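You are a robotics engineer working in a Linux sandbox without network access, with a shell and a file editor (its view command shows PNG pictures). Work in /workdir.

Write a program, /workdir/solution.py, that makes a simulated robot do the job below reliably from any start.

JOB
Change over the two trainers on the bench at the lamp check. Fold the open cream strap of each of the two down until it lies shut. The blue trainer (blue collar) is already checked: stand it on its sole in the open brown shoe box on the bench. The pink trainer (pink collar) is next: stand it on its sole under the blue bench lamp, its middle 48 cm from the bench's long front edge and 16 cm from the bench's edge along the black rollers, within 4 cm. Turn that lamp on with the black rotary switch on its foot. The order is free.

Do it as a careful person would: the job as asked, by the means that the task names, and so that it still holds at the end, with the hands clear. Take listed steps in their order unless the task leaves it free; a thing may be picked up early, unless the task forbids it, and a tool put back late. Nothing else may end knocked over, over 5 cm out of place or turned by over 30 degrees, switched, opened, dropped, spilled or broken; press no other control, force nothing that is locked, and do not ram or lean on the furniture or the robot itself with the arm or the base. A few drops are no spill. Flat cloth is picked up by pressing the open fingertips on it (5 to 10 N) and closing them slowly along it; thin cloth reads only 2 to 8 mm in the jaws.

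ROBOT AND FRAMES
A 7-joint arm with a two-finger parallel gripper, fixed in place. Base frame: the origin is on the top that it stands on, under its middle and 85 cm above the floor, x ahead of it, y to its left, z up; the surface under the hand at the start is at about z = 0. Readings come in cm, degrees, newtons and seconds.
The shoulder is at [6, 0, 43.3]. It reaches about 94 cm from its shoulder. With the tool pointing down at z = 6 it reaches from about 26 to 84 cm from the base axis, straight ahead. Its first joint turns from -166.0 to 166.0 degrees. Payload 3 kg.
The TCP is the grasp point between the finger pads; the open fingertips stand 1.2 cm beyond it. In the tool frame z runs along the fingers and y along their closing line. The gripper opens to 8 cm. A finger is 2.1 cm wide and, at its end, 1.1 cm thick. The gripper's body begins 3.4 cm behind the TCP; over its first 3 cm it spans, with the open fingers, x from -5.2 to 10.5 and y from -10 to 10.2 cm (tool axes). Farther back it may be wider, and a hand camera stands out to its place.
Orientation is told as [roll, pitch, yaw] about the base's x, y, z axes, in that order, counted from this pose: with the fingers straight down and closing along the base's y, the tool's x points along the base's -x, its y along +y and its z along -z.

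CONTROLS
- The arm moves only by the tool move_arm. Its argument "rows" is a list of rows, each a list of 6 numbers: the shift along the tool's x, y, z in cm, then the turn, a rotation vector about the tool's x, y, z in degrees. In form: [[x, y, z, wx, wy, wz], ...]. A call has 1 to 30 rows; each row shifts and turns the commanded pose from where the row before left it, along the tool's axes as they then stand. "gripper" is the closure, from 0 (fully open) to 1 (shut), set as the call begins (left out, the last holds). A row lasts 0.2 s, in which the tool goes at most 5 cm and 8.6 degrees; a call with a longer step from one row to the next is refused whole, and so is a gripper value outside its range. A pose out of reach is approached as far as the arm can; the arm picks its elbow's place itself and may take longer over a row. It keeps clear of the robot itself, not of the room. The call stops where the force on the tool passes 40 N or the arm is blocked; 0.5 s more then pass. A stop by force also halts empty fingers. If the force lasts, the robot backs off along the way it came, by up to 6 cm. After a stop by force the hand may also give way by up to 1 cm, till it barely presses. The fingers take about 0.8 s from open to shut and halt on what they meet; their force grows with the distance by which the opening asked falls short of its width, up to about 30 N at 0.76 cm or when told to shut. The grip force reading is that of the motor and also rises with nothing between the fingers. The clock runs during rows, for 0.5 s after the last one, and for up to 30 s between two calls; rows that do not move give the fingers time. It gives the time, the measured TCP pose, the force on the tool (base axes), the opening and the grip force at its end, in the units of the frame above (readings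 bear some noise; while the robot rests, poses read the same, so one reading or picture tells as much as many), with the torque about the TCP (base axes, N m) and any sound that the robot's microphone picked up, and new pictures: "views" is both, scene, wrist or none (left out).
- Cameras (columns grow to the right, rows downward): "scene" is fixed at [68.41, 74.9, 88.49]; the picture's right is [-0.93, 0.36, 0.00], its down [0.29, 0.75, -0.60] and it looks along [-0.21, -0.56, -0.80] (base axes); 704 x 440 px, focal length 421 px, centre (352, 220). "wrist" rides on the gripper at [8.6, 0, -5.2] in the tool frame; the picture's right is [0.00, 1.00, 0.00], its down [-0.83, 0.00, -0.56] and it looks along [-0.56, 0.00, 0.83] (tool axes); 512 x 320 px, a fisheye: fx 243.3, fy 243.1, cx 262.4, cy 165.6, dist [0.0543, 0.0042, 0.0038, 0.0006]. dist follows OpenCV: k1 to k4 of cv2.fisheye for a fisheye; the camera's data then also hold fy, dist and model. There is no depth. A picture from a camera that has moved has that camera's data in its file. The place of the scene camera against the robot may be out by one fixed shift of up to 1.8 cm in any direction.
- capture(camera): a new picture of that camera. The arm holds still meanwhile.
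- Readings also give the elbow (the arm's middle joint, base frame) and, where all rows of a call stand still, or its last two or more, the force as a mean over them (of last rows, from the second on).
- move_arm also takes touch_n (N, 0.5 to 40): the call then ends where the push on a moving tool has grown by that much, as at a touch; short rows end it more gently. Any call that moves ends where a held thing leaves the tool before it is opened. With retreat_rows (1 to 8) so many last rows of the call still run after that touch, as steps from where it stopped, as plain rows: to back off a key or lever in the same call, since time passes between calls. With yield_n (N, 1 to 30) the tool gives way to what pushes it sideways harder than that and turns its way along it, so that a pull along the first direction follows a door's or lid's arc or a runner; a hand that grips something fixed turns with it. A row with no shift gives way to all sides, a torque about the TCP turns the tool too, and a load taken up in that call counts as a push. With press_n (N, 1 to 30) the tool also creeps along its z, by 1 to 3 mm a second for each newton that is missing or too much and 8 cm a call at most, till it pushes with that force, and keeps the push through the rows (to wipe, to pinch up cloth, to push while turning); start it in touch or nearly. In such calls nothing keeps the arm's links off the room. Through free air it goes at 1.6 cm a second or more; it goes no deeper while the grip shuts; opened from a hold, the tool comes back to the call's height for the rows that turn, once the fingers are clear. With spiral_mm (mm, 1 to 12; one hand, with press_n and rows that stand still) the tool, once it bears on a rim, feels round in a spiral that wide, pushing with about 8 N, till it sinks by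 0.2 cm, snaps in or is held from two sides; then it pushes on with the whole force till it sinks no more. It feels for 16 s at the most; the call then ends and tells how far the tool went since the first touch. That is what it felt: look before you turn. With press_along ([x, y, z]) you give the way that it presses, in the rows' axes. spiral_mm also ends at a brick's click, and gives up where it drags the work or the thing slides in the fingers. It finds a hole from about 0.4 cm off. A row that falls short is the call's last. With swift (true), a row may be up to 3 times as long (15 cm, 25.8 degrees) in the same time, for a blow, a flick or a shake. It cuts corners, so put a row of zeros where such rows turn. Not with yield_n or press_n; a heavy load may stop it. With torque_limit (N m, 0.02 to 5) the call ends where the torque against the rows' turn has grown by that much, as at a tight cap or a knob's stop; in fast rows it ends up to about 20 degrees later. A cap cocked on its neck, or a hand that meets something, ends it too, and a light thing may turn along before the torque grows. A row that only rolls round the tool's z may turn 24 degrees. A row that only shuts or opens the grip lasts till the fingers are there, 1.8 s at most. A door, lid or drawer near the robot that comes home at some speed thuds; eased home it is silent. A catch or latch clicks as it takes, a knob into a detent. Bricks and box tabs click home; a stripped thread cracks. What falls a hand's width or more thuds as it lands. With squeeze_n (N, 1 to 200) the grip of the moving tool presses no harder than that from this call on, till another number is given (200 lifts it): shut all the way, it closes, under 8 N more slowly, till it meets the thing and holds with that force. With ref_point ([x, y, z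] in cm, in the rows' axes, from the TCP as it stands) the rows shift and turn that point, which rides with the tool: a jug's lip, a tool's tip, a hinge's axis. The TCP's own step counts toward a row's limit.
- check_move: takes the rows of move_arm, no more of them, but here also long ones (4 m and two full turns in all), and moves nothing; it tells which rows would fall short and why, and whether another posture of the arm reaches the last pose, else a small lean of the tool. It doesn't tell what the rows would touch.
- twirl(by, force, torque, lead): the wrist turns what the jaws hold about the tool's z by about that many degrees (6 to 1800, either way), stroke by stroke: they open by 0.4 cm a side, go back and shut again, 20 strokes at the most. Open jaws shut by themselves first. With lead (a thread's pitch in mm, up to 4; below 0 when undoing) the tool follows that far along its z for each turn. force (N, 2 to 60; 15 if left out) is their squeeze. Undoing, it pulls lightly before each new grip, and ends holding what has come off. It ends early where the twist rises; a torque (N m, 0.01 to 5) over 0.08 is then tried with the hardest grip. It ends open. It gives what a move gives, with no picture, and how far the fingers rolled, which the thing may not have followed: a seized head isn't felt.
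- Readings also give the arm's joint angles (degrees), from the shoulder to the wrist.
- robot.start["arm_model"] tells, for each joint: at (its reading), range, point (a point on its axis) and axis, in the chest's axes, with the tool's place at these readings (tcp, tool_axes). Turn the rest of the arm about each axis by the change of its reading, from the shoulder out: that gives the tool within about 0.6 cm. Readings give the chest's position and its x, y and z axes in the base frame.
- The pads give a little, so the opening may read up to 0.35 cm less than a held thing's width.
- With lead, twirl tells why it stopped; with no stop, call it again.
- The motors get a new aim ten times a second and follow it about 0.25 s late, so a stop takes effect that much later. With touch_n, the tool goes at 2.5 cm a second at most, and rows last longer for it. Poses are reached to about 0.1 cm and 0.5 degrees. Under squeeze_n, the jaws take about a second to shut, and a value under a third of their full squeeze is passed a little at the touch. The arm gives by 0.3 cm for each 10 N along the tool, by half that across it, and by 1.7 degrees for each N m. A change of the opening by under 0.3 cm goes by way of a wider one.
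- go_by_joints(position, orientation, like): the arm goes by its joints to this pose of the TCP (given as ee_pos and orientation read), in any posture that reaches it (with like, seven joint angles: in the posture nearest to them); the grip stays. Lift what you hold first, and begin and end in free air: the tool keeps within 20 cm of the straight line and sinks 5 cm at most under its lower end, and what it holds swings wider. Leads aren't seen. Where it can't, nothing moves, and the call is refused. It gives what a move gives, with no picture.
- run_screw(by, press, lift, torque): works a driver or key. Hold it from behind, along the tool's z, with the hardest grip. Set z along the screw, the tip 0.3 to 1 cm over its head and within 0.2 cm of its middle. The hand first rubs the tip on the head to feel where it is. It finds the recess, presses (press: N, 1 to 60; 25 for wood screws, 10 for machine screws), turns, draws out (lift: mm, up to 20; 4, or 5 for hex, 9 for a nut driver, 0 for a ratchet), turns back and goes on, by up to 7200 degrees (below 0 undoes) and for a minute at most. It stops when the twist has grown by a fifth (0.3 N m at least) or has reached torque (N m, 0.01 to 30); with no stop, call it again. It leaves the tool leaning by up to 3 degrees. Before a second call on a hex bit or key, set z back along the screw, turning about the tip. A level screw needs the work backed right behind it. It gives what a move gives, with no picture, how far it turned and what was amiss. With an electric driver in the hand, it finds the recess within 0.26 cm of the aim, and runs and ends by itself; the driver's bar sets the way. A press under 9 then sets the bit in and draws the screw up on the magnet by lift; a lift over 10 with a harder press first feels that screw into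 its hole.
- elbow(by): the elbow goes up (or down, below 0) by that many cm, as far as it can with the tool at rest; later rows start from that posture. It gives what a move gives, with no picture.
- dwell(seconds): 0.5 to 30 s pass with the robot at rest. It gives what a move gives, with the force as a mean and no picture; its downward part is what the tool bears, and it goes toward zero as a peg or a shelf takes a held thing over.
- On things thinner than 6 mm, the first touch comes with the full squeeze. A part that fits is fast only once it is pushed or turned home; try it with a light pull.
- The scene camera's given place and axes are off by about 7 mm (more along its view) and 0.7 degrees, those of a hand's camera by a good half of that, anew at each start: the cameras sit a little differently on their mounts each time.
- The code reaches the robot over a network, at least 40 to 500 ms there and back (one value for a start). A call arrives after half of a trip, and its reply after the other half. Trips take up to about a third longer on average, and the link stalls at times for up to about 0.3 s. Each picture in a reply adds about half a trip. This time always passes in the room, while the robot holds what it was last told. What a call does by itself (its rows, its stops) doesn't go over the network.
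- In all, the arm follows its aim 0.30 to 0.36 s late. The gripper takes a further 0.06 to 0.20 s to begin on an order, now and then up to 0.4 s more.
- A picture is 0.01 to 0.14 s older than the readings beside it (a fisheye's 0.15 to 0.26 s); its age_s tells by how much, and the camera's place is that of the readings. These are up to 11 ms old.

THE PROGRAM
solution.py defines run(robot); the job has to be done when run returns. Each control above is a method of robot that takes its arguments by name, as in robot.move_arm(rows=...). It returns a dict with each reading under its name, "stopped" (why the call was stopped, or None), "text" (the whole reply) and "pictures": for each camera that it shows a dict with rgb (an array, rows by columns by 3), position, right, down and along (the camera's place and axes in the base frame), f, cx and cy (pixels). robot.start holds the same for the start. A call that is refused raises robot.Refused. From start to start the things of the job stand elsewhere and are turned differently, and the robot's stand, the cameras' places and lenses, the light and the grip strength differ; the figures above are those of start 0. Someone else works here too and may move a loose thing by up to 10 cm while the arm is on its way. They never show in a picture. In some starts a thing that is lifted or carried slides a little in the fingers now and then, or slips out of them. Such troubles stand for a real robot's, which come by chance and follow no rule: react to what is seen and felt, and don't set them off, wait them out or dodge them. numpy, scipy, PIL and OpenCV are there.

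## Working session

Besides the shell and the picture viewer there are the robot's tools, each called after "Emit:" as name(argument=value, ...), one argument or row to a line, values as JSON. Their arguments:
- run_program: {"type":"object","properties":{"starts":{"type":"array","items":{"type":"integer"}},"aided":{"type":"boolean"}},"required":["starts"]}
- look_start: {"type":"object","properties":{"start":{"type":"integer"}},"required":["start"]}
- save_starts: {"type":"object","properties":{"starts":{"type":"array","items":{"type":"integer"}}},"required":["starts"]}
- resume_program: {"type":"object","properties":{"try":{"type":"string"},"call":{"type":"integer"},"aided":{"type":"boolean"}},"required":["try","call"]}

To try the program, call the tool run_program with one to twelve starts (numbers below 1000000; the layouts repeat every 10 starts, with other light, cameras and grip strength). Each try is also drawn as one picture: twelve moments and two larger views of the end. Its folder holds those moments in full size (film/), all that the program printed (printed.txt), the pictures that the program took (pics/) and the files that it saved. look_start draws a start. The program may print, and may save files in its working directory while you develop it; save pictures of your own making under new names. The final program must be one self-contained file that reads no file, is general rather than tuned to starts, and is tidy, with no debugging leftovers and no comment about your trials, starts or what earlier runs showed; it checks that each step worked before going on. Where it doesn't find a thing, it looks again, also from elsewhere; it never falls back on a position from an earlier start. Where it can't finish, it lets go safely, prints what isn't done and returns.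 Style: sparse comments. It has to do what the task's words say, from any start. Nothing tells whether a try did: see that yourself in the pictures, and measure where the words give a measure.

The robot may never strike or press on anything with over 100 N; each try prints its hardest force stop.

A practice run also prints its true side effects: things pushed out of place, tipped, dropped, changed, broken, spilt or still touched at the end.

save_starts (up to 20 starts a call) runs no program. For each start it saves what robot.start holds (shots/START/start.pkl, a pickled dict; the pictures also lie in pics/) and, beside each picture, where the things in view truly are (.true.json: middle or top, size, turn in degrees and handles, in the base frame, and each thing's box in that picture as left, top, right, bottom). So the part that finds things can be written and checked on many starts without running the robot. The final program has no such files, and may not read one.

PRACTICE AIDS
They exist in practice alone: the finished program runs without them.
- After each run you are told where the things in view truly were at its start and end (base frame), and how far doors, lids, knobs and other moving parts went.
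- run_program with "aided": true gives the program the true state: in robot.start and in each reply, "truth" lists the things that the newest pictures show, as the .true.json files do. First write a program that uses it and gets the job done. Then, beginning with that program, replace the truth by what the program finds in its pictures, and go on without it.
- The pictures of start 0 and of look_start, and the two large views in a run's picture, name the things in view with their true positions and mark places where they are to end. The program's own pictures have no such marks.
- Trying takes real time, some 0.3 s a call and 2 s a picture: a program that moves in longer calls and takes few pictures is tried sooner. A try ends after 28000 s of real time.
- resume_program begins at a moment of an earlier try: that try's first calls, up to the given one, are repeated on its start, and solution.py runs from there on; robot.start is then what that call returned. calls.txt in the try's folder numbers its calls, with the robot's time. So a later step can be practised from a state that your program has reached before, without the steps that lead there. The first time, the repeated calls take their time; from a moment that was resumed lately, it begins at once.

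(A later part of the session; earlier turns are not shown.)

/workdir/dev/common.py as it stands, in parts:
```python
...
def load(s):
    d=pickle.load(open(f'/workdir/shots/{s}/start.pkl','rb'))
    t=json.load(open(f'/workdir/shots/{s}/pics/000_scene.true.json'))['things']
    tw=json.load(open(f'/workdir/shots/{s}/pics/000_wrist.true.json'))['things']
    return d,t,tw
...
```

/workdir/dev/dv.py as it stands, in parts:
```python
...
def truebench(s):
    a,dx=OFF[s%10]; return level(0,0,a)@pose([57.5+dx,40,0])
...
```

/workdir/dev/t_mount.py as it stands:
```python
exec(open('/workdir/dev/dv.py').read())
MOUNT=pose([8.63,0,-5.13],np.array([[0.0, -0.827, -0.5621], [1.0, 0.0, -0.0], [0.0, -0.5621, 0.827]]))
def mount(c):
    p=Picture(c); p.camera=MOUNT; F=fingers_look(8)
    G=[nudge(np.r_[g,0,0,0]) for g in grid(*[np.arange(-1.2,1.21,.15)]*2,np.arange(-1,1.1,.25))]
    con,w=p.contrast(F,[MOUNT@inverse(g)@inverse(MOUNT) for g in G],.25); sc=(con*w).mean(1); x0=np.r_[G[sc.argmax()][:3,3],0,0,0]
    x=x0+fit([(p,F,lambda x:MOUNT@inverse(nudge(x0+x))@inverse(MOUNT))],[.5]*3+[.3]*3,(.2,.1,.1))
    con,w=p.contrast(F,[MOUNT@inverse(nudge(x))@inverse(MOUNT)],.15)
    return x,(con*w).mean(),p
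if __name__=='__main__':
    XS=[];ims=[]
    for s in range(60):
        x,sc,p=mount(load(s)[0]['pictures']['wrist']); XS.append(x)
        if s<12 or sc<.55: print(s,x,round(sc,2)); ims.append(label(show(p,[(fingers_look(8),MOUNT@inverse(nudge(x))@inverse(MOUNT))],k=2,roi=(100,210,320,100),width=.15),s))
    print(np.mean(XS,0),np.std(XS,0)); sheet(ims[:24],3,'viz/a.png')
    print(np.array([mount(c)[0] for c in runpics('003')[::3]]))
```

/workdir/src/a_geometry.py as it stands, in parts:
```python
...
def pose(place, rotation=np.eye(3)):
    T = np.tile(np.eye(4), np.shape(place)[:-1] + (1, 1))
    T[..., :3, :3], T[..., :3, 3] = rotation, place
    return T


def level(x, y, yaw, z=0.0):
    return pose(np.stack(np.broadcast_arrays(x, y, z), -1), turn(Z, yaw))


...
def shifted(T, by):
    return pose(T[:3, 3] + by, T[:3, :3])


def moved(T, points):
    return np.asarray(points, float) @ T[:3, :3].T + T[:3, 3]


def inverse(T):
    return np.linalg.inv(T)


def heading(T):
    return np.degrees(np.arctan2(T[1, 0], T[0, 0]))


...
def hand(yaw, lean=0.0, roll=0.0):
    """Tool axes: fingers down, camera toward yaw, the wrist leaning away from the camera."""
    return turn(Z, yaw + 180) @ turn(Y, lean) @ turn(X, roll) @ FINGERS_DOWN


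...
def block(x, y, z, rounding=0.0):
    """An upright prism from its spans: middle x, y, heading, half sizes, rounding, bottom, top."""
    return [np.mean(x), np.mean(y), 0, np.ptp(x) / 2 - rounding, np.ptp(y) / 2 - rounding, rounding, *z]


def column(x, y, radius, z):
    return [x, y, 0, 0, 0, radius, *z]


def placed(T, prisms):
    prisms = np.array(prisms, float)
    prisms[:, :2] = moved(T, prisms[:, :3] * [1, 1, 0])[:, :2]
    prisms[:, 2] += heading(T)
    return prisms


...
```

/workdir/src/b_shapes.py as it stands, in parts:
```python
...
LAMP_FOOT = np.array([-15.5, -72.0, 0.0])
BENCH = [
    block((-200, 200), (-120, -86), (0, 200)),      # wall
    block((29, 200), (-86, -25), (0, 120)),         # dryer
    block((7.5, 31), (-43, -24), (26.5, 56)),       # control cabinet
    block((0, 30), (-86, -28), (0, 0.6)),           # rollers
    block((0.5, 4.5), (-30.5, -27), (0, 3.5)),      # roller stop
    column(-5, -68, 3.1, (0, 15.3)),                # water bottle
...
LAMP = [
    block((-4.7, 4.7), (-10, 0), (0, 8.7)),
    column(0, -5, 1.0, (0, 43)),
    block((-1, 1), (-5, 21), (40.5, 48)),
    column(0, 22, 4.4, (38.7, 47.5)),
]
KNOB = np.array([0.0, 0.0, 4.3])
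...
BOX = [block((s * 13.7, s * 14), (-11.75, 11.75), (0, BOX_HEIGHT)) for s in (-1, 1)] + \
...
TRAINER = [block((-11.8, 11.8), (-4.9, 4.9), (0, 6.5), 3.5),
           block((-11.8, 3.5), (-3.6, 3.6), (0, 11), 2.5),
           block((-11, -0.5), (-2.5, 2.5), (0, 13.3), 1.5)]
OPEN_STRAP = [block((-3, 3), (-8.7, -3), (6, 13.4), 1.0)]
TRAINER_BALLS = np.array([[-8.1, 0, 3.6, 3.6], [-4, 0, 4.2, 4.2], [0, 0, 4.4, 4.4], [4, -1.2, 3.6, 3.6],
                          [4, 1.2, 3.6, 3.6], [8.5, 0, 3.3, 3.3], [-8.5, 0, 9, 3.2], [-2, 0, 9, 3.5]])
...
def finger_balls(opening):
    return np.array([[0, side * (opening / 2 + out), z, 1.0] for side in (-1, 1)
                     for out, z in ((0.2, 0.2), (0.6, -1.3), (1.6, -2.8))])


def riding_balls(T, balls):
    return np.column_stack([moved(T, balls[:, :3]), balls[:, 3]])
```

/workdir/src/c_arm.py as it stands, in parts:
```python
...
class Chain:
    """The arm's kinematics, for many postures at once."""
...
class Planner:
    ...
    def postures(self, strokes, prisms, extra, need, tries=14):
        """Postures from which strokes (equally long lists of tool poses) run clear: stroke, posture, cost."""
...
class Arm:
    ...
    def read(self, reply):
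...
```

```bash
cd /workdir; cat src/e_job.py dev/truth_world.py dev/main1.py
```

```text
# ---------------------------------------------------------------- strokes

CAMERA = np.array([8.6, 0.0, -5.2])
SIGHT = np.array([-0.375, 0.0, 0.927])


def viewpoint(target, axes, distance):
    """The tool pose from which the hand camera sees the target clear of the fingers."""
    return pose(target - axes @ (distance * SIGHT + CAMERA), axes)


def fold_stroke(trainer, axes, angle):
    """Tool poses that carry one point of the strap round its hinge with the shut fingertips."""
    def along(degrees):
        return trainer[:3, :3] @ turn(HINGE_AXIS, degrees) @ Y

    poses = []
    for a, gap in [(angle, 1.6)] + [(a, 0) for a in np.linspace(angle, 0, 8)]:
        normal = along(a + 70)
        contact = moved(trainer, HINGE) + STRAP_RADIUS * along(a) + (STRAP_RADIUS + gap) * normal
        across = unit(normal - axes[:, 2] * (normal @ axes[:, 2]))
        overlap = 0.6 * np.clip((a - 50) / 60, 0, 1)
        poses.append(pose(contact + 1.25 * across + (overlap - 1.2) * axes[:, 2], axes))
    return [shifted(poses[0], 6 * Z)] + poses + [shifted(poses[-1], 5 * Z)]


def switch_stroke(axes, side):
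    """Tool poses in the lamp's frame: one open finger sweeps the top of the switch's blade toward ON."""
    x, y, z = (grid(np.linspace(-1.05, 1.05, 8), side * np.linspace(4, 5.1, 5), np.linspace(-1.2, 1.2, 9)) @ axes.T).T
    for gap in np.arange(0.6, 1.25, 0.1):
        out = gap - y.min()
        up = 0.95 - z[y + out < 2.0].min()
        if z[y + out < 1.1].min(initial=np.inf) + up > 1.6:
            break
    first, last = 1.2 - x[z + up < 2.2].min(), -1.3 - x[z + up < 1.2].min()
    places = [[first, out + 4, up + 5], [first, out, up + 2.5], [first, out, up], [last, out, up]]
    return [pose(KNOB + place, axes) for place in places]


def grasps():
    """Ways to hold a trainer at its collar, the best first: the tool's pose in the trainer's frame, the opening."""
    for yaw, y, opening in ((0, 0, 8.0), (0, 2, 4.0), (0, -2, 4.0), (180, 0, 8.0), (180, 2, 4.0), (180, -2, 4.0)):
        for lean in (18, 24, 12) if yaw == 0 else (0,):
            yield pose([-6.0 if y else -5.2, y, 9.6 if yaw == 0 else 10.2], hand(yaw, lean)), opening


# ---------------------------------------------------------------- the job

class Job:
    def __init__(self, robot):
        self.robot = robot
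        self.arm = Arm(robot)
        self.planner = Planner(self.arm.chain)
        self.world = World(robot.start)
        self.held = None
        self.in_hand = None

    def look(self, *cameras):
        pictures = [self.robot.capture(camera=camera)["pictures"][camera] for camera in cameras or ("wrist",)]
        return self.world.update(pictures, self.arm, self.held, self.in_hand)

    def riders(self):
        if self.held:
            return np.vstack([finger_balls(self.arm.opening), riding_balls(self.in_hand, TRAINER_BALLS)])
        return finger_balls(self.arm.opening)

    def carried_well(self, tcp, tool):
        middle = moved(inverse(self.world.bench), tcp + tool @ self.in_hand[:3, 3])
        return ((tool @ self.in_hand[:3, 2])[:, 2] > np.cos(np.radians(tilt(self.arm.pose @ self.in_hand) + 18))) \
            & (middle[:, 1] < -3) & (middle[:, 2] < 27)

    def travel(self, goal):
        """Takes the arm to a posture round all that is known to stand there; tells whether it found a way."""
        arm, random = self.arm, self.planner.random
        places = moved(self.world.bench, random.uniform([-32, -52, 2], [10, -2, 24], (150, 3)))
        if self.held:
            stops = [level(x, y, random.uniform(0, 360), z) @ inverse(self.in_hand) for x, y, z in places]
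        else:
            stops = [pose(p + 16 * Z, hand(random.uniform(0, 360), *random.normal(0, 15, 2))) for p in places]
        route = self.planner.path(arm.q, goal, self.world.obstacles(self.held), self.riders(), np.array(stops),
                                  self.carried_well if self.held else None)
        for corner in route or []:
            for q in np.linspace(arm.q, corner, int(np.abs(corner - arm.q).max() / 45) + 2)[1:]:
                try:
                    stopped = arm.swing(q)
                except self.robot.Refused:
                    return False
                self.check_hold()
                if stopped:
                    raise Trouble("the arm was stopped on its way")
        return route is not None

    def check_hold(self):
        pass

    def approach(self, strokes, costs, prisms, extra, need):
        """Goes to the start of the best stroke that runs clear and tells which one it is."""
        for tries in (14, 40):
            index, q, cost = self.planner.postures(strokes, prisms, extra, need, tries)
            if not len(index):
                continue
            cost = cost + np.asarray(costs)[index] + 0.02 * self.planner.distance(q, self.arm.q)
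            cost += 100 * (self.arm.chain.clearance(q, self.world.obstacles(self.held), self.riders()) < 0.3)
            for k in np.argsort(cost)[:4]:
                if self.travel(q[k]):
                    return index[k]
        raise NoWay("no clear way was found")

    def view(self, target, distance=25.0, leans=(20, 5, 35)):
        options = grid(range(0, 360, 30), leans)
        strokes = [[viewpoint(target, hand(yaw, lean), distance)] for yaw, lean in options]
        costs = np.abs(options[:, 1] - leans[0]) / 15
        self.approach(strokes, costs, self.world.obstacles(self.held), self.riders(), 2.0)
        return self.look()

    def aim(self, name, strokes_for, costs, prisms_for, extra, need):
        """Goes to the start of a stroke and looks again, until the thing is where the stroke expects it."""
        for _ in range(5):
            expected = self.world.poses[name]
            k = self.approach(strokes_for(expected), costs, prisms_for(), extra, need)
            if name not in self.look("wrist", "scene"):
                self.find(name)
            elif apart(expected, self.world.poses[name]) < 1.5:
                return strokes_for(self.world.poses[name])[k]
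        raise Trouble(f"the {name} thing would not stay in sight")

    def find(self, name):
        self.view(moved(self.world.poses[name], 7 * Z))

    def fold(self, name):
        arm, world = self.arm, self.world
        options = grid(range(0, 360, 30), (10, -5, 25), (0, -15, 15))
        costs = np.abs(options[:, 1] - 8) / 15 + np.abs(options[:, 2]) / 10

        def strokes(trainer):
            axes = [hand(heading(trainer) + yaw, lean, roll) for yaw, lean, roll in options]
            return [[viewpoint(moved(trainer, [0, -2, 7]), R, 22)] + fold_stroke(trainer, R, world.straps[name])
                    for R in axes]

        def prisms():
            collar = [block((-11, -2), (-2.3, 2.3), (0, 12.6), 1.5), block((-11, 11), (-4, 4), (0, 7))]
            return np.vstack([world.obstacles(name), placed(world.poses[name], collar)])

        stroke = self.aim(name, strokes, costs, prisms, finger_balls(0), 0.8)
        arm.sounds = ""
        if arm.follow(stroke[1:2], 3.0, gripper=1.0) or arm.follow(stroke[2:3], 0.5, touch_n=4):
            arm.shift(6 * Z)
            raise Trouble("the fingers met something beside the strap")
        if not arm.follow(stroke[3:-1], 0.5, touch_n=12) and "click" not in arm.sounds:
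            arm.shift(-1.2 * unit(Z + world.poses[name][:3, :3] @ STRAP_UP), step=0.25, touch_n=5)
        arm.follow([shifted(arm.pose, 5 * Z), stroke[0]], 3.0)
        self.look()

    def switch_on(self):
        arm, world = self.arm, self.world
        options = grid((0, 15, 30, 45), (10, 20, 30, 40), range(60, 150, 20), (-1, 1))
        local = [switch_stroke(hand(yaw - 90, lean) @ turn(Z, spin + 90 * (side + 1)), side)
                 for yaw, lean, spin, side in options]

        def strokes(lamp):
            return lamp @ np.array(local)

        def prisms():
            return np.vstack([world.obstacles("lamp"), placed(world.poses["lamp"], LAMP[1:]),
                              placed(world.poses["lamp"], [block((-4.7, 4.7), (-10, -1.5), (0, 8.7))])])

        arm.grip(8.0)
        stroke = self.aim("lamp", strokes, np.abs(options[:, 1] - 30) / 20, prisms, finger_balls(8), 1.0)
        arm.sounds = ""
        if arm.follow(stroke[1:3], 0.4, touch_n=3):
            arm.follow(stroke[1::-1])
            raise Trouble("the finger met something beside the switch")
        for place in np.linspace(stroke[2], stroke[3], 8)[1:]:
            if arm.follow([place], 0.12, touch_n=12):
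                break
        arm.shift(world.poses["lamp"][:3, :3] @ [0.3, 0, 2.5], step=0.5)
        arm.follow(stroke[:1])
        self.look("wrist", "scene")

    def set_down_strokes(self, goals, in_hand, height):
        tool = [goal @ inverse(in_hand) for goal in goals]
        return [[shifted(T, z * Z) for z in np.linspace(height, 0, 5)] for T in tool]

    def goals(self, where):
        """The poses in which a trainer may be stood there, and the height from which it is lowered."""
        world = self.world
        if where == "box":
            return [world.poses["box"] @ level(0, 0, yaw, BOX_FLOOR) for yaw in (0, 180)], BOX_HEIGHT + 2.5
        if where == "lamp":
            return [world.bench @ level(*PINK_GOAL[:2], yaw) for yaw in range(0, 360, 15)], 5.5
        return [world.bench @ level(*place) for place in grid((-22, -14), (-18, -30), range(0, 360, 45))], 5.5

    def can_set_down(self, name, where, in_hand, opening):
        goals, height = self.goals(where)
        extra = np.vstack([finger_balls(opening), riding_balls(in_hand, TRAINER_BALLS)])
        strokes = self.set_down_strokes(goals, in_hand, height)
        return len(self.planner.postures(strokes, self.world.obstacles(name), extra, 0.6, 30)[0]) > 0

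    def pick(self, name, where):
        arm, world = self.arm, self.world
        ways_in = np.array([[0, 0, 9], [-4, 0, 7.5], [3.5, 0, 7.5], [0, 0, 5.5], [-7, 0, 5]])

        def prisms():
            return world.obstacles(name)

        for grasp, opening in grasps():
            def strokes(trainer):
                return [[trainer @ shifted(grasp, way) for way in (first, [0, 0, 3.5], [0, 0, 0])] for first in ways_in]

            extra = finger_balls(opening)
            if len(self.planner.postures(strokes(world.poses[name]), prisms(), extra, 1.0)[0]) and \
                    self.can_set_down(name, where, inverse(grasp), opening):
                break
        else:
            raise NoWay(f"no grasp takes the {name} trainer there")
        stroke = self.aim(name, strokes, [0, 0.5, 0.5, 1, 2], prisms, extra, 0.8)
        arm.follow(stroke[1:2], 1.5, gripper=1 - opening / 8)
        if arm.follow(stroke[2:], 0.5, touch_n=4) and apart(arm.pose, stroke[2]) > 1.0:
            arm.follow(stroke[1::-1])
            raise Trouble(f"the hand met something above the {name} trainer")
        arm.grip(0)
        self.held, self.in_hand = name, inverse(grasp)
        arm.shift(3 * Z, step=0.6)
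        self.look()

    def set_down(self, where):
        arm, world, name = self.arm, self.world, self.held
        goals, height = self.goals(where)
        strokes = self.set_down_strokes(goals, self.in_hand, height)
        k = self.approach(strokes, np.zeros(len(goals)), world.obstacles(name), self.riders(), 0.6)
        self.look("wrist", "scene")
        stroke = self.set_down_strokes(self.goals(where)[0], self.in_hand, height)[k]
        arm.follow(stroke[:1])
        arm.follow([shifted(stroke[-1], -0.8 * Z)], 0.8, touch_n=5)
        world.poses[name] = arm.pose @ self.in_hand
        arm.grip(min(8.0, arm.opening + 2.5))
        self.held = None
        arm.follow([shifted(stroke[-1], min(height, 10) * Z)], 1.5)
        self.look()


import pickle
def log(*a): print(*a,file=open('log.txt','a'))
np.set_printoptions(precision=1,suppress=True,linewidth=200)
class Spy:
    def __init__(s,robot):
        s.r=robot; s.start=robot.start; s.Refused=robot.Refused; s.truth=robot.start.get('truth'); s.n=0; s.rec=[]; s.last=robot.start
    def __getattr__(s,name):
        def call(**k):
            try: o=getattr(s.r,name)(**k)
            except s.Refused as e:
                log('   REFUSED',name,e); raise
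            s.n+=1; s.truth=o.get('truth',s.truth)
            if 'ee_pos' in o: s.last=o
            for c,p in o.get('pictures',{}).items(): s.rec.append(dict(n=s.n,cam=c,pic=p,truth=s.truth,ee=s.last['ee_pos'],ori=s.last['orientation'],w=s.last['grip_width'],q=s.last['joint angles']))
            T=[t for t in s.truth or [] if t['name'] in('left trainer','hook-and-loop strap','bench lamp switch')]
            tr=' '.join((f"[{t['centre']} {t['yaw']} t{t['tilt']}]" if 'yaw' in t else f"{t['name'][0]}{t['now']}") for t in T)
            if name!='capture': log(f"  {s.n} {o.get('t')} {name[:4]} n{len(k.get('rows',[]))} {o.get('ee_pos')} F{o.get('ft_force')} w{o.get('grip_width')} {o.get('heard','')} {(o['stopped'] or '')[:75]} | {tr}")
            return o
        return call
class TruthWorld:
    def __init__(s,start):
        s.poses={}; s.straps={}; s.spy=SPY
        T=start['truth']
        sw=[t for t in T if t['name'] in('bench lamp switch','conveyor speed switch')][0]
        yaw=round((np.degrees(np.arctan2(sw['axis'][1],sw['axis'][0]))+90)/5)*5
        off=[15.5,72,0] if sw['name'][0]=='b' else [57.5-69.1,40-13,0]
        s.bench=level(*sw['pivot'][:2],yaw)@pose(off); s.poses['lamp']=s.bench@pose(LAMP_FOOT)
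        sh=sorted([t for t in T if t['name']=='left trainer'],key=lambda t:moved(inverse(s.bench),t['centre'])[1])
        for n,t in zip(('blue','pink'),sh): s.poses[n]=level(*t['centre'][:2],t['yaw']); s.straps[n]=110
        s.poses['box']=s.bench@level(17,-13,0)
        s.update([],None,None,None)
    def update(s,pictures,arm,held,in_hand):
        seen={'lamp'}; T=s.spy.truth
        if held: s.poses[held]=arm.pose@in_hand
        for t in T:
            if t['name']=='left trainer':
                n=min(('blue','pink'),key=lambda n:np.linalg.norm(s.poses[n][:2,3]-t['centre'][:2])); seen.add(n)
                if n!=held:
                    s.poses[n]=level(*t['centre'][:2],t['yaw'],t['foot_top_z'][0])
                    for u in T:
                        if u['name'].startswith('hook') and np.linalg.norm(moved(s.poses[n],HINGE)-u['pivot'])<2: s.straps[n]=u['now']
            if t['name'] in('box','shoe box'): s.poses['box']=level(*t.get('top',t.get('centre'))[:2],t['yaw']+180*round(wrap(heading(s.poses['box'])-t['yaw'])/180)); seen.add('box')
        return seen
    def obstacles(s,without=None):
        L=[placed(s.bench,BENCH),placed(s.poses['box'],BOX)]+([placed(s.poses['lamp'],LAMP)] if without!='lamp' else [])
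        for n in('blue','pink'):
            if n!=without: L.append(placed(s.poses[n],TRAINER+(OPEN_STRAP if s.straps[n]>15 else [])))
        return np.vstack(L)
World=TruthWorld
def run(robot):
    global SPY
    SPY=Spy(robot); j=Job(SPY); w=j.world
    import time
    try:
        for name,f in [('VIEW',lambda:j.view(moved(w.bench,[0,-22,0]),38,(15,0,30))),('FOLD',lambda:j.fold('blue')),('PICK',lambda:j.pick('blue','box')),('SET',lambda:j.set_down('box')),
            ('KNOB',j.switch_on),('FOLD',lambda:j.fold('pink')),('PICK',lambda:j.pick('pink','lamp')),('SET',lambda:j.set_down('lamp')),('VIEW',lambda:j.view(moved(w.bench,[-10,-40,0]),38,(15,0,30)))]:
            log(name); t=time.process_time()
            try: f()
            except Trouble as e:
                print(name,e); log('TROUBLE',e)
                if name in('PICK','SET'): break
            log('cpu',round(time.process_time()-t,1))
    finally: pickle.dump(SPY.rec,open('rec.pkl','wb'))
```

```bash
cd /workdir; cat dev/dv.py dev/common.py dev/data.py dev/t_start.py dev/calib.py; ls runs; ls shots/0 shots/0/pics; python -c "
import json;print(json.dumps(json.load(open('shots/0/pics/000_scene.true.json')))[:3500])"
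```

```text
import sys; sys.path.insert(0,'/workdir/dev')
from common import *
from common import BENCH as OFF
import os
from scipy import optimize, ndimage
for n in('a_geometry','b_shapes','c_arm','d_look','d_see','d_world'):
    if os.path.exists(f'/workdir/src/{n}.py'): exec(compile(open(f'/workdir/src/{n}.py').read(),n,'exec'))
np.set_printoptions(precision=2,suppress=True,linewidth=200)
def toolpose(ee,ori): return pose(ee,Rotation.from_euler('xyz',ori,degrees=True).as_matrix()@FINGERS_DOWN)
def campose(c): return pose(c['position'],np.column_stack([c['right'],c['down'],c['along']]))
def truebench(s):
    a,dx=OFF[s%10]; return level(0,0,a)@pose([57.5+dx,40,0])
def corr(x): return pose(x[:3],Rotation.from_rotvec(np.radians(x[3:6])).as_matrix())
def fixcam(c,x):
    T=campose(c)@corr(np.asarray(x,float)); return dict(c,position=T[:3,3],right=T[:3,0],down=T[:3,1],along=T[:3,2])
M10=[0.73,0.06,-0.24,-0.09,-0.02,0.05]
def virtual(c,T,centre=(0,0,6),half=(15,10),k=22,up=None):
    """pinhole re-view of a picture centred on a thing; returns image and camera (thing frame)"""
    o=moved(inverse(T),c['position']); a=unit(np.array(centre,float)-o); d=np.linalg.norm(np.array(centre)-o)
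    if up is None: r=unit(X-a*(X@a)) if abs(a[0])<.7 else unit(np.cross(a,Z))
    else: r=unit(np.cross(a,up))
    dn=np.cross(a,r)
    if dn[2]>.35: r,dn=-r,-dn
    w,h=int(2*half[0]*k),int(2*half[1]*k)
    v=dict(position=o,right=r,down=dn,along=a,f=k*d,cx=w/2,cy=h/2)
    uv=np.stack(np.meshgrid(np.arange(w),np.arange(h)),-1)
    m=proj(c,moved(T,o+30*ray(v,uv))).astype(np.float32)
    return cv2.remap(c['rgb'],m[...,0],m[...,1],cv2.INTER_CUBIC),v
def show(p,items,k=2,gain=1.3,width=.5,roi=None):
    im=cv2.resize(np.clip(p.data['rgb']*gain*(.6+.4*p.free[...,None]),0,255).astype(np.uint8),None,fx=k,fy=k,interpolation=cv2.INTER_CUBIC)
    for spots,T in items:
        c,w=p.contrast(spots,[T],width); uv=p.pixels(moved(inverse(p.camera)@T,spots['place']))
        for (u,v),ci,wi in zip(uv,c[0],w[0]):
            if wi>.3 and abs(u)<3000 and abs(v)<3000: cv2.circle(im,(int((u+.5)*k*16),int((v+.5)*k*16)),20,(0,255,0) if ci>.4 else (255,255,0) if ci>0.1 else (255,0,0),-1,cv2.LINE_AA,4)
    if roi is not None:
        x,y,w,h=[int(v*k) for v in roi]; im=cv2.copyMakeBorder(im,900,900,900,900,0)[y+900:y+900+h,x+900:x+900+w]
    return im
import pickle, json, numpy as np, cv2
from PIL import Image
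def load(s):
    d=pickle.load(open(f'/workdir/shots/{s}/start.pkl','rb'))
    t=json.load(open(f'/workdir/shots/{s}/pics/000_scene.true.json'))['things']
    tw=json.load(open(f'/workdir/shots/{s}/pics/000_wrist.true.json'))['things']
    return d,t,tw
def sheet(ims,cols,fn):
    h=max(i.shape[0] for i in ims); w=max(i.shape[1] for i in ims)
    rows=(len(ims)+cols-1)//cols
    S=np.zeros((rows*h,cols*w,3),np.uint8)
    for k,i in enumerate(ims):
        if i.ndim==2: i=np.dstack([i]*3)
        S[k//cols*h:k//cols*h+i.shape[0],k%cols*w:k%cols*w+i.shape[1]]=i
    Image.fromarray(S).save(fn)
def Rz(a):
    a=np.radians(a); c,s=np.cos(a),np.sin(a)
    return np.array([[c,-s,0],[s,c,0],[0,0,1.]])
# bench frame = base frame of layout 0
BENCH={0:(0,0),1:(45,0),2:(45,0),3:(0,0),4:(-45,-5),5:(45,0),6:(45,0),7:(45,0),8:(45,5),9:(45,0)}
def b2r(s,P):
    a,dx=BENCH[s%10]
    return (np.asarray(P,float)+[dx,0,0])@Rz(a).T
def r2b(s,P):
    a,dx=BENCH[s%10]
    return np.asarray(P,float)@Rz(a)-[dx,0,0]
def proj(c,P):
    d=np.asarray(P,float)-c['position']
    x=d@np.asarray(c['right']);y=d@np.asarray(c['down']);z=d@np.asarray(c['along'])
    if 'dist' in c:
        r=np.hypot(x,y)+1e-9; th=np.arctan2(r,z); k=c['dist']
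        td=th*(1+k[0]*th**2+k[1]*th**4+k[2]*th**6+k[3]*th**8)
        return np.stack([c['f']*td*x/r+c['cx'],c['fy']*td*y/r+c['cy']],-1)
    return np.stack([c['f']*x/z+c['cx'],c['f']*y/z+c['cy']],-1)
def ray(c,uv):
    uv=np.asarray(uv,float)
    x=(uv[...,0]-c['cx'])/c['f']; y=(uv[...,1]-c['cy'])/c.get('fy',c['f'])
    if 'dist' in c:
        td=np.hypot(x,y)+1e-9; th=td.copy(); k=c['dist']
        for _ in range(10): th=td/(1+k[0]*th**2+k[1]*th**4+k[2]*th**6+k[3]*th**8)
        x,y,z=x/td*np.sin(th),y/td*np.sin(th),np.cos(th)
    else: z=np.ones_like(x)
    d=x[...,None]*np.asarray(c['right'])+y[...,None]*np.asarray(c['down'])+z[...,None]*np.asarray(c['along'])
    return d/np.linalg.norm(d,axis=-1,keepdims=True)
def tri(obs):
    A=np.zeros((3,3));b=np.zeros(3)
    for o,d in obs:
        M=np.eye(3)-np.outer(d,d);A+=M;b+=M@o
    P=np.linalg.solve(A,b)
    return P,[round(float(np.linalg.norm(np.cross(P-o,d))),2) for o,d in obs]
def tri_scene(lst):
    obs=[]
    for s,u,v in lst:
        c=load(s)[0]['pictures']['scene']
        o=r2b(s,c['position']); d=r2b(s,c['position']+ray(c,[u,v]))-o
        obs.append((o,d))
    P,e=tri(obs)
    return P.round(1),e
import glob
def runpics(run,cam='wrist'):
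    out=[]
    for f in sorted(glob.glob(f'/workdir/runs/{run}*/pics/*_{cam}.png')):
        c=json.load(open(f[:-4]+'.json'))
        for k in ('position','right','down','along'): c[k]=np.array(c[k])
        c['rgb']=np.array(Image.open(f).convert('RGB')); c['file']=f
        out.append(c)
    return out
def label(im,t):
    im=im.copy(); cv2.putText(im,str(t),(4,16),0,.55,(255,255,0),2); return im
exec(open('/workdir/dev/calib.py').read().split("if __name__=='__main__':\n    C={}")[0])
CAL=pickle.load(open('/workdir/dev/calib.pkl','rb')); LAY={k:layout(k) for k in range(10)}
def start_pics(starts=range(60),cams=('scene','wrist')):
    for s in starts:
        d=load(s)[0]; cen,rad=robot_balls(d)
        for cam in cams:
            p=Picture(d['pictures'][cam]); p.camera=p.given@nudge(CAL[s][cam]); p.cover(np.c_[cen[0],rad+.5] if cam=='scene' else np.c_[cen[0],rad][-6:]); yield s,cam,p
exec(open('/workdir/dev/data.py').read())
import time
class R: pass
for s in range(int(sys.argv[1]),int(sys.argv[2])):
    r=R(); r.start=load(s)[0]; w=World(Arm(r)); t=time.time()
    pics={c:w.picture(c,r.start['pictures'][c]) for c in('wrist','scene')}
    sc=w.find_bench(pics); t1=time.time()-t
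    if w.bench is None: print(s,'NO BENCH',sc); continue
    E=inverse(truebench(s))@w.bench; line=f"{s:2d} m{w.mount_likeness:.2f} b{sc:.2f} e{np.linalg.norm(moved(E,[-10,-45,0])-[-10,-45,0]):.1f} {heading(E):4.1f} t{t1:.0f} |"
    for name in('blue','pink','box'):
        T0=[T for _,T,n in LAY[s%10] if n==COLOURS[name]][0]
        for c in('scene','wrist'):
            sc,T=w.locate(name,pics[c])
            if T is None: line+='      -      '; continue
            e=np.linalg.norm(T[:3,3]-T0[:3,3]); a=wrap(heading(T)-heading(T0)); a=wrap(2*a)/2 if name=='box' else a
            line+=f" {sc:.2f} {e:4.1f} {a:3.0f}"+('!' if sc>.3 and (e>2 or abs(a)>8) else ' ')
        line+='|'
    print(line,f'{time.time()-t:.0f}',flush=True)
exec(open('/workdir/dev/t_mount.py').read().split("if __name__")[0])
def robot_balls(d):
    ch=Chain(d); q=np.array([d['joint angles']],float)
    return ch.balls(q,finger_balls(8))
def things(s,t):
    out=[]; seen=set()
    for th in t:
        if th['name']=='left trainer':
            n=BLUE if r2b(s,th['centre'])[1]<12 else PINK
            if n not in seen: out.append((trainer_look(n),level(*th['centre'][:2],th['yaw']),n)); seen.add(n)
        if th['name']=='box' and BROWN not in seen: out.append((box_look(),level(*th['top'][:2],th['yaw']),BROWN)); seen.add(BROWN)
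    return out
def layout(s):
    return things(s,[t for k in range(s%10,60,10) for t in load(k)[1]+load(k)[2]])
if __name__=='__main__':
    C={}; ims=[]; L={k:layout(k) for k in range(10)}
    for s in range(60):
        d,t,tw=load(s); p=Picture(d['pictures']['scene']); cen,rad=robot_balls(d); p.cover(np.c_[cen[0],rad]); B=truebench(s)
        items=[(bench_look(),B),(lamp_look(),B@pose(LAMP_FOOT))]+[i[:2] for i in L[s%10]]
        G=[np.r_[g,0,0,0,0] for g in grid(*[np.arange(-6,6.1,1)]*2)]
        sc=0
        for sp,T in items:
            c,w=p.contrast(sp,[p.given@inverse(nudge(g))@inverse(p.given)@T for g in G],1.2); sc=sc+(c*w).sum(1)
        x0=G[sc.argmax()]
        x=x0+fit([(p,sp,lambda x,T=T:p.given@inverse(nudge(x0+x))@inverse(p.given)@T) for sp,T in items],[2,2,2,1,1,1],(2,1.5,1,1,.5,.5))
        p.camera=p.given@nudge(x); C[s]=dict(scene=x,wrist=mount(d['pictures']['wrist'])[0])
        sc=[(lambda c,w:(c*w).sum()/(w.sum()+1))(*p.contrast(sp,[T],.5)) for sp,T in items]
        print(s,x,np.array(sc))
        if s in(0,2,9,37): ims.append(show(p,items,k=1.45))
    sheet(ims,2,'viz/a.png'); pickle.dump(C,open('dev/calib.pkl','wb')); print(np.mean([c['scene'] for c in C.values()],0),np.std([c['scene'] for c in C.values()],0))
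002_start1
003_start10
004_start10
005_start10
006_start10
007_start10
008_start10
009_start10
010_start10
011_start1
012_start1
shots/0:
pics
start.pkl

shots/0/pics:
000_scene.json
000_scene.png
000_scene.true.json
000_wrist.json
000_wrist.png
000_wrist.true.json
{"time_s": 0.0, "things": [{"name": "hook-and-loop strap", "centre": [46.8, 3.5, 9.6], "handles": [[44.6, 3.1, 12.4]], "moves": "turns", "axis": [-0.77, -0.11, -0.63], "pivot": [48.9, 0.3, 7.6], "now": 110.1, "shut_open": [0.0, 120.0], "box": [310, 161, 334, 184]}, {"name": "left trainer", "centre": [47.3, -3.4, 6.6], "size": [23.6, 9.8, 13.3], "yaw": -172.0, "tilt": 0, "foot_top_z": [0.0, 13.3], "box": [271, 150, 354, 202]}, {"name": "box", "top": [76.8, 31.6, 0.4], "size": [27.4, 22.9], "yaw": 177.0}, {"name": "hook-and-loop strap", "centre": [41.1, 31.3, 9.6], "handles": [[39.5, 29.8, 12.4]], "moves": "turns", "axis": [-0.59, -0.51, -0.63], "pivot": [44.6, 29.8, 7.6], "now": 110.1, "shut_open": [0.0, 120.0], "box": [370, 235, 397, 264]}, {"name": "left trainer", "centre": [45.2, 25.7, 6.6], "size": [23.6, 9.8, 13.3], "yaw": -139.0, "tilt": 0, "foot_top_z": [0.0, 13.3], "box": [328, 220, 392, 301]}, {"name": "bench UV spot", "top": [42.0, -10.0, 0.0], "size": [26.0, 20.0], "yaw": 180.0}, {"name": "bench lamp switch", "centre": [42.0, -31.0, 4.3], "handles": [[42.0, -30.2, 4.3]], "moves": "turns", "axis": [0.0, -1.0, 0.0], "pivot": [42.0, -32.0, 4.3], "now": 0.0, "shut_open": [0.0, 60.0], "box": [298, 102, 308, 116]}, {"name": "lid", "centre": [52.5, -28.0, 14.4], "size": [3.2, 3.2, 1.6], "yaw": 180.0, "tilt": 0, "foot_top_z": [13.6, 15.2], "box": [263, 89, 275, 100]}, {"name": "water bottle", "centre": [52.5, -28.0, 7.4], "size": [6.0, 6.0, 14.8], "yaw": 180.0, "tilt": 0, "foot_top_z": [0.0, 14.8], "box": [261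, 98, 285, 138]}, {"name": "conveyor speed switch", "centre": [69.1, 14.0, 34.0], "handles": [[69.1, 14.8, 34.0]], "moves": "turns", "axis": [0.0, -1.0, 0.0], "pivot": [69.1, 13.0, 34.0], "now": 0.0, "shut_open": [0.0, 60.0], "box": [213, 147, 230, 168]}, {"name": "conveyor roller", "centre": [59.6, -16.9, -1.7], "moves": "turns", "axis": [0.0, -1.0, 0.0], "pivot": [59.6, -10.0, -1.7], "now": 0.0, "shut_open": [0.0, 360.0], "box": [238, 105, 290, 236]}, {"name": "ledge lamp switch", "centre": [69.1, 14.0, 42.5], "handles": [[69.1, 14.8, 42.5]], "moves": "turns", "axis": [0.0, -1.0, 0.0], "pivot": [69.1, 13.0, 42.5], "now": 60.0, "shut_open": [0.0, 60.0], "box": [201, 110, 221, 132]}, {"name": "conveyor roller", "centre": [64.6, -16.9, -1.7], "moves": "turns", "axis": [0.0, -1.0, 0.0], "pivot": [64.6, -10.0, -1.7], "now": 0.0, "shut_open": [0.0, 360.0], "box": [239, 153, 274, 237]}, {"name": "conveyor stop button", "centre": [76.3, 14.0, 34.0], "handles": [[76.3, 14.6, 34.0]], "moves": "slides", "axis": [0.0, -1.0, 0.0], "now": -0.0, "shut_open": [0.0, 0.4], "box": [176, 160, 190, 172]}, {"name": "conveyor roller", "centre": [69.7, -16.9, -1.7], "moves": "turns", "axis": [0.0, -1.0, 0.0], "pivot": [69.7, -10.0, -1.7], "now": 0.0, "shut_open": [0.0, 360.0], "box": [222, 169, 255, 242]}, {"name": "heater switch", "centre": [76.3, 14.0, 42.5], "handles": [[76.3, 14.8, 42.5]], "moves": "turns", "axis": [0.0, -1.0, 0.0], "pivot": [76.3, 13.0, 42.5], "now": 60.0, "shut_open": [0.0, 60.0], "box": [157, 120, 177, 143]}]}
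```

View /workdir/start0/pics/000_scene.png

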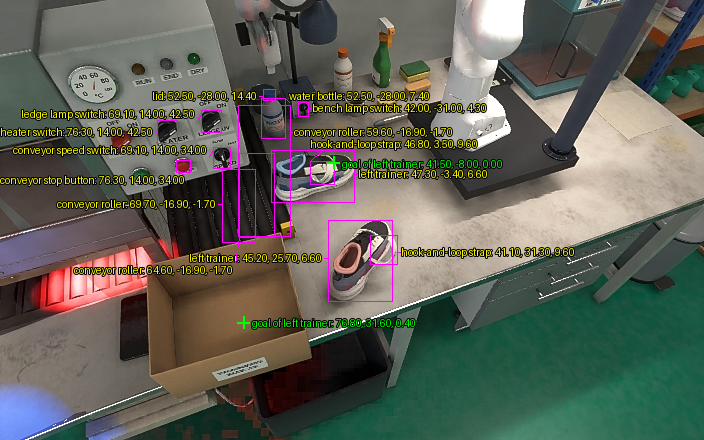

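```bash
cd /workdir; python - <<'E'
import re
s=open('src/b_shapes.py').read()
s=s.replace("block((0.5, 4.5), (-30.5, -27), (0, 3.5)),      # roller stop","block((0.4, 3.8), (-29.3, -27.5), (0, 5.3)),    # roller stop")
s=s.replace("""    column(0, -5, 1.0, (0, 43)),
    block((-1, 1), (-5, 21), (40.5, 48)),
    column(0, 22, 4.4, (38.7, 47.5)),
""","""    column(0, -5, 0.9, (0, 43)),
    block((-0.7, 0.7), (-5, 8), (41, 46)),
    block((-0.7, 0.7), (8, 22), (43, 48)),
    column(0, 22, 4.3, (38.7, 43)),
    column(0, 22, 3.4, (43, 47.5)),
""")
open('src/b_shapes.py','w').write(s)
E
cat > dev/t_grasp.py <<'E'
exec(open('/workdir/dev/data.py').read())
import time
for s in range(10):
    d=load(s)[0]; ch=Chain(d); P=Planner(ch); B=truebench(s); L={n:T for _,T,n in LAY[s]}
    obs=np.vstack([placed(B,BENCH),placed(B@pose(LAMP_FOOT),LAMP),placed(L[BROWN],BOX),placed(L[PINK],TRAINER+OPEN_STRAP)])
    b=inverse(B)@L[BLUE]
    print('layout',s,'blue',b[:2,3],round(heading(b)),'pink',(inverse(B)@L[PINK])[:2,3],round(heading(inverse(B)@L[PINK])),'box',(inverse(B)@L[BROWN])[:2,3],round(heading(inverse(B)@L[BROWN])))
    for yaw in(0,):
      for roll in(-12,0,12):
        line=f'  yaw{yaw} roll{roll:3d}:'
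        for lean in(-10,0,10,18,26,34):
            g=pose([-5.2,0,9.6],hand(yaw,lean,roll))
            ways=np.array([[0,0,9],[-4,0,7.5],[3.5,0,7.5],[0,0,5.5],[-7,0,5]])
            st=[[L[BLUE]@shifted(g,w) for w in(f,[0,0,3.5],[0,0,0])] for f in ways]
            i,q,c=P.postures(st,obs,finger_balls(8),1.0,20)
            line+=f' {c.min():5.1f}' if len(i) else '     -'
        print(line)
    line='  box:'
    for lean in(0,10,18,26,34):
        g=pose([-5.2,0,9.6],hand(0,lean,0))
        for yaw in(0,180):
            st=[[shifted(L[BROWN]@level(0,0,yaw,.4)@g,z*Z) for z in np.linspace(17.5,0,5)]]
            i,q,c=P.postures(st,obs,np.vstack([finger_balls(7),riding_balls(inverse(g),TRAINER_BALLS)]),.6,60)
            line+=f' {c.min():4.1f}' if len(i) else '    -'
        line+=' |'
    print(line)
E
export OMP_NUM_THREADS=1; time python dev/t_grasp.py
```

```text
layout 0 blue [-10.2 -43.4] -172 pink [-12.3 -14.3] -139 box [19.3 -8.4] 177
  yaw0 roll-12:   1.9   0.9   0.9     -     -     -
  yaw0 roll  0:     -   1.0   1.1     -     -     -
  yaw0 roll 12:     -   2.7   2.3     -     -     -
  box:    -  2.3 |    -  2.3 |    -  2.4 |    -  2.8 |    -    - |
layout 1 blue [-14.37 -44.1 ] 143 pink [-13.16 -17.58] 114 box [ 15.4  -14.76] -23
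  yaw0 roll-12:   3.5   4.4     -     -     -   2.8
  yaw0 roll  0:     -     -     -     -     -     -
  yaw0 roll 12:     -     -     -     -     -     -
  box:  2.3    - |  2.3    - |  2.5    - |  2.7    - |    -    - |
layout 2 blue [-17.27 -47.85] -21 pink [-12.25 -16.81] 110 box [ 18.51 -13.62] -4
  yaw0 roll-12:     -     -   3.2   3.7   5.5     -
  yaw0 roll  0:     -     -   4.5   4.4   5.1   5.2
  yaw0 roll 12:     -     -   4.3   3.7   4.4   2.9
  box:    -    - |    -    - |    -    - |  3.4    - |    -    - |
layout 3 blue [-14.3 -46.6] -16 pink [-17.6 -11.9] 180 box [ 17.  -13.1] -56
  yaw0 roll-12:     -     -     -   3.6   3.5     -
  yaw0 roll  0:     -     -     -   4.2   3.0     -
  yaw0 roll 12:     -     -   4.1   3.5   3.3   4.1
  box:  2.3    - |  2.4    - |  2.5    - |  2.7    - |    -    - |
layout 4 blue [-12.97 -51.81] 180 pink [-13.75 -16.67] 62 box [ 16.8  -13.41] 174
  yaw0 roll-12:     -     -   3.2   2.5     -     -
  yaw0 roll  0:     -     -     -     -   3.5   1.2
  yaw0 roll 12:     -     -     -     -   3.5   2.9
  box:    -  2.7 |    -  2.7 |    -  3.1 |    -  4.0 |    -    - |
layout 5 blue [-16.56 -38.66] -136 pink [-14.79 -13.13] -103 box [18.94 -9.38] -172
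  yaw0 roll-12:   2.3   1.8   0.5   0.4   0.4   0.3
  yaw0 roll  0:   2.2   0.8   0.1   0.2   0.2   0.2
  yaw0 roll 12:     -   0.3   0.1   0.0   0.0   1.9
  box:    -  2.3 |    -  2.3 |    -  2.3 |    -  2.9 |    -    - |
layout 6 blue [-17.12 -42.19] -132 pink [-16.84 -14.05] -41 box [ 15.19 -15.11] 68
  yaw0 roll-12:   2.3   2.2   1.1   0.5   0.4   0.4
  yaw0 roll  0:     -   2.2   0.2   0.2   0.2   0.2
  yaw0 roll 12:     -     -   0.5   0.3   0.1   0.5
  box:    -  2.2 |    -    - |    -    - |    -    - |    -    - |
layout 7 blue [-12.32 -44.31] 147 pink [-17.76 -16.95] -17 box [ 17.24 -10.09] -166
  yaw0 roll-12:   2.5   3.1     -   2.7   2.6   1.9
  yaw0 roll  0:     -     -     -     -     -   3.3
  yaw0 roll 12:     -     -     -     -     -   3.5
  box:    -  2.3 |    -  2.3 |    -  2.3 |    -  3.2 |    -    - |
layout 8 blue [-11.8  -34.98] -168 pink [-9.18 -9.31] -82 box [ 12.45 -12.99] -180
  yaw0 roll-12:   1.1   0.3   0.2   1.0     -     -
  yaw0 roll  0:   1.0   0.0   0.0   2.2     -     -
  yaw0 roll 12:   1.9   0.3   0.2     -     -     -
  box:    -  2.8 |    -  2.8 |    -  2.7 |    -  2.9 |    -    - |
layout 9 blue [-12.88 -41.34] 77 pink [-16.91  -8.04] 137 box [ 15.61 -14.83] -137
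  yaw0 roll-12:     -     -     -     -     -     -
  yaw0 roll  0:     -     -     -     -     -     -
  yaw0 roll 12:     -     -     -     -     -   9.2
  box:    -    - |    -    - |    -    - |    -    - |    -    - |
real	0m33.071s
user	0m32.574s
sys	0m0.292s
```

```bash
cd /workdir; export OMP_NUM_THREADS=1; python - <<'E'
exec(open('/workdir/dev/dv.py').read())
d=load(0)[0]; ch=Chain(d)
T=pose(ch.tcp,ch.tool)
print(moved(inverse(T),ch.points)); print(ch.axes@ch.tool); print(ch.low,ch.high)
E
for r in 004 005 006 007 009 010; do echo == $r; head -c 1500 runs/${r}_start10/printed.txt; ls runs/${r}_start10; done
```

```text
[[ 47.48  16.53 -10.04]
 [ 47.48  16.53 -10.04]
 [ 47.48  16.54 -41.64]
 [ 39.69  13.82 -41.64]
 [  8.31   2.9  -20.7 ]
 [  8.31   2.9  -20.7 ]
 [  0.     0.   -10.  ]]
[[ 0.    0.   -1.  ]
 [-0.32  0.95  0.  ]
 [ 0.    0.   -1.  ]
 [-0.33  0.94  0.  ]
 [-0.68 -0.24  0.7 ]
 [-0.33  0.94 -0.  ]
 [ 0.    0.    1.  ]]
[-159.  -94. -159.   11. -159.  -28. -204.] [159.  94. 159. 169. 159. 174. 114.]
== 004
go [37.4 33.7 21.8] -> [37.53 33.72 21.78] [-0.1, -0.2, 40.9] q [ 38.5   8.9   8.  145.1  -3.   26.1   8.2] F [1.0, -0.3, -0.2] w 0.0 t 2.0  
    strap 110.1 shoe ([45.2, 25.7, 6.6], -139.0, 0) [('wrist_torque', [0.01, -0.01, 0.0]), ('grasp_force', 31.3), ("joints allow a turn about the tool's z of", [110.0, -260.0])]
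go [37.4 33.7  9.8] -> [37.33 33.83 10.34] [-0.2, -0.1, 40.9] q [ 42.4  28.2   3.1 141.2  -9.2  10.6  13.3] F [-0.2, 0.1, 0.8] w 0.0 t 8.1 stopped in row 3: the force on the tool changed by as much as was asked; the commanded pose now lies on the row's line, as far along as the tool got 
    strap 110.6 shoe ([45.2, 25.7, 6.6], -139.0, 0) [('wrist_torque', [-0.03, 0.0, 0.0]), ('grasp_force', 31.2), ("joints allow a turn about the tool's z of", [160.0, -260.0]), ('stopped in row 3', "the force on the tool changed by as much as was asked; the commanded pose now lies on the row's line, as far along as the tool got")]
go [38.5 32.5  9.9] -> [38.42 32.62 10.46] [0.0, 0.2, 41.4] q [ 39.7  27.9   3.7 141.4  -9.3  11.   10.8] F [-3.9, 4.9, 8.9] w 0.0 t 9.9  
    strap 102.8 shoe ([45.5, 25.6, 6.6], -141.0, 0) [('wrist_torque', [-0.19, -0.19, 0.14]), ('grasp_force', 30.9), ("joints allow a turn about the tool's z of", [160.0, -260.0])]
go [38.8 31.9 10.4] -> [38.82 32.02 10.52] [-0.1, -0.3, 41.3] q [ 39.   27.7   3.5 141.9  -9.5  10.3  10.2] F [-3.6, 5.8, 10.2] w 0.0 t 11.2  
    strap 99.1 shoe ([45.8, 25.2, 6.6], -142.0, 0) [('wrist_torque', [-0.29, -0.18, 0.2]), ('gracalls.txt
film
film.png
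pics
printed.txt
solution.py
== 005
calls.txt
film
film.png
log.txt
pics
printed.txt
solution.py
== 006
calls.txt
film
film.png
log.txt
pics
printed.txt
solution.py
== 007
Traceback (most recent call last):
  File "solution.py", line 104, in run
    gj(p,down(y,pt),a.q); a.snap(); a.snap('scene'); log(a.q)
    ~~^^^^^^^^^^^^^^^^^^
  File "solution.py", line 92, in gj
    o=a.take(robot.go_by_joints(position=list(map(float,p)),orientation=euler(R),like=q.tolist()))
             ~~~~~~~~~~~~~~~~~~^^^^^^^^^^^^^^^^^^^^^^^^^^^^^^^^^^^^^^^^^^^^^^^^^^^^^^^^^^^^^^^^^^
Refused: it found no way there; nothing moved
calls.txt
film
film.png
log.txt
pics
printed.txt
solution.py
== 009
calls.txt
film
film.png
log.txt
pics
printed.txt
rec.pkl
solution.py
== 010
calls.txt
film
film.png
log.txt
pics
printed.txt
rec.pkl
solution.py
```

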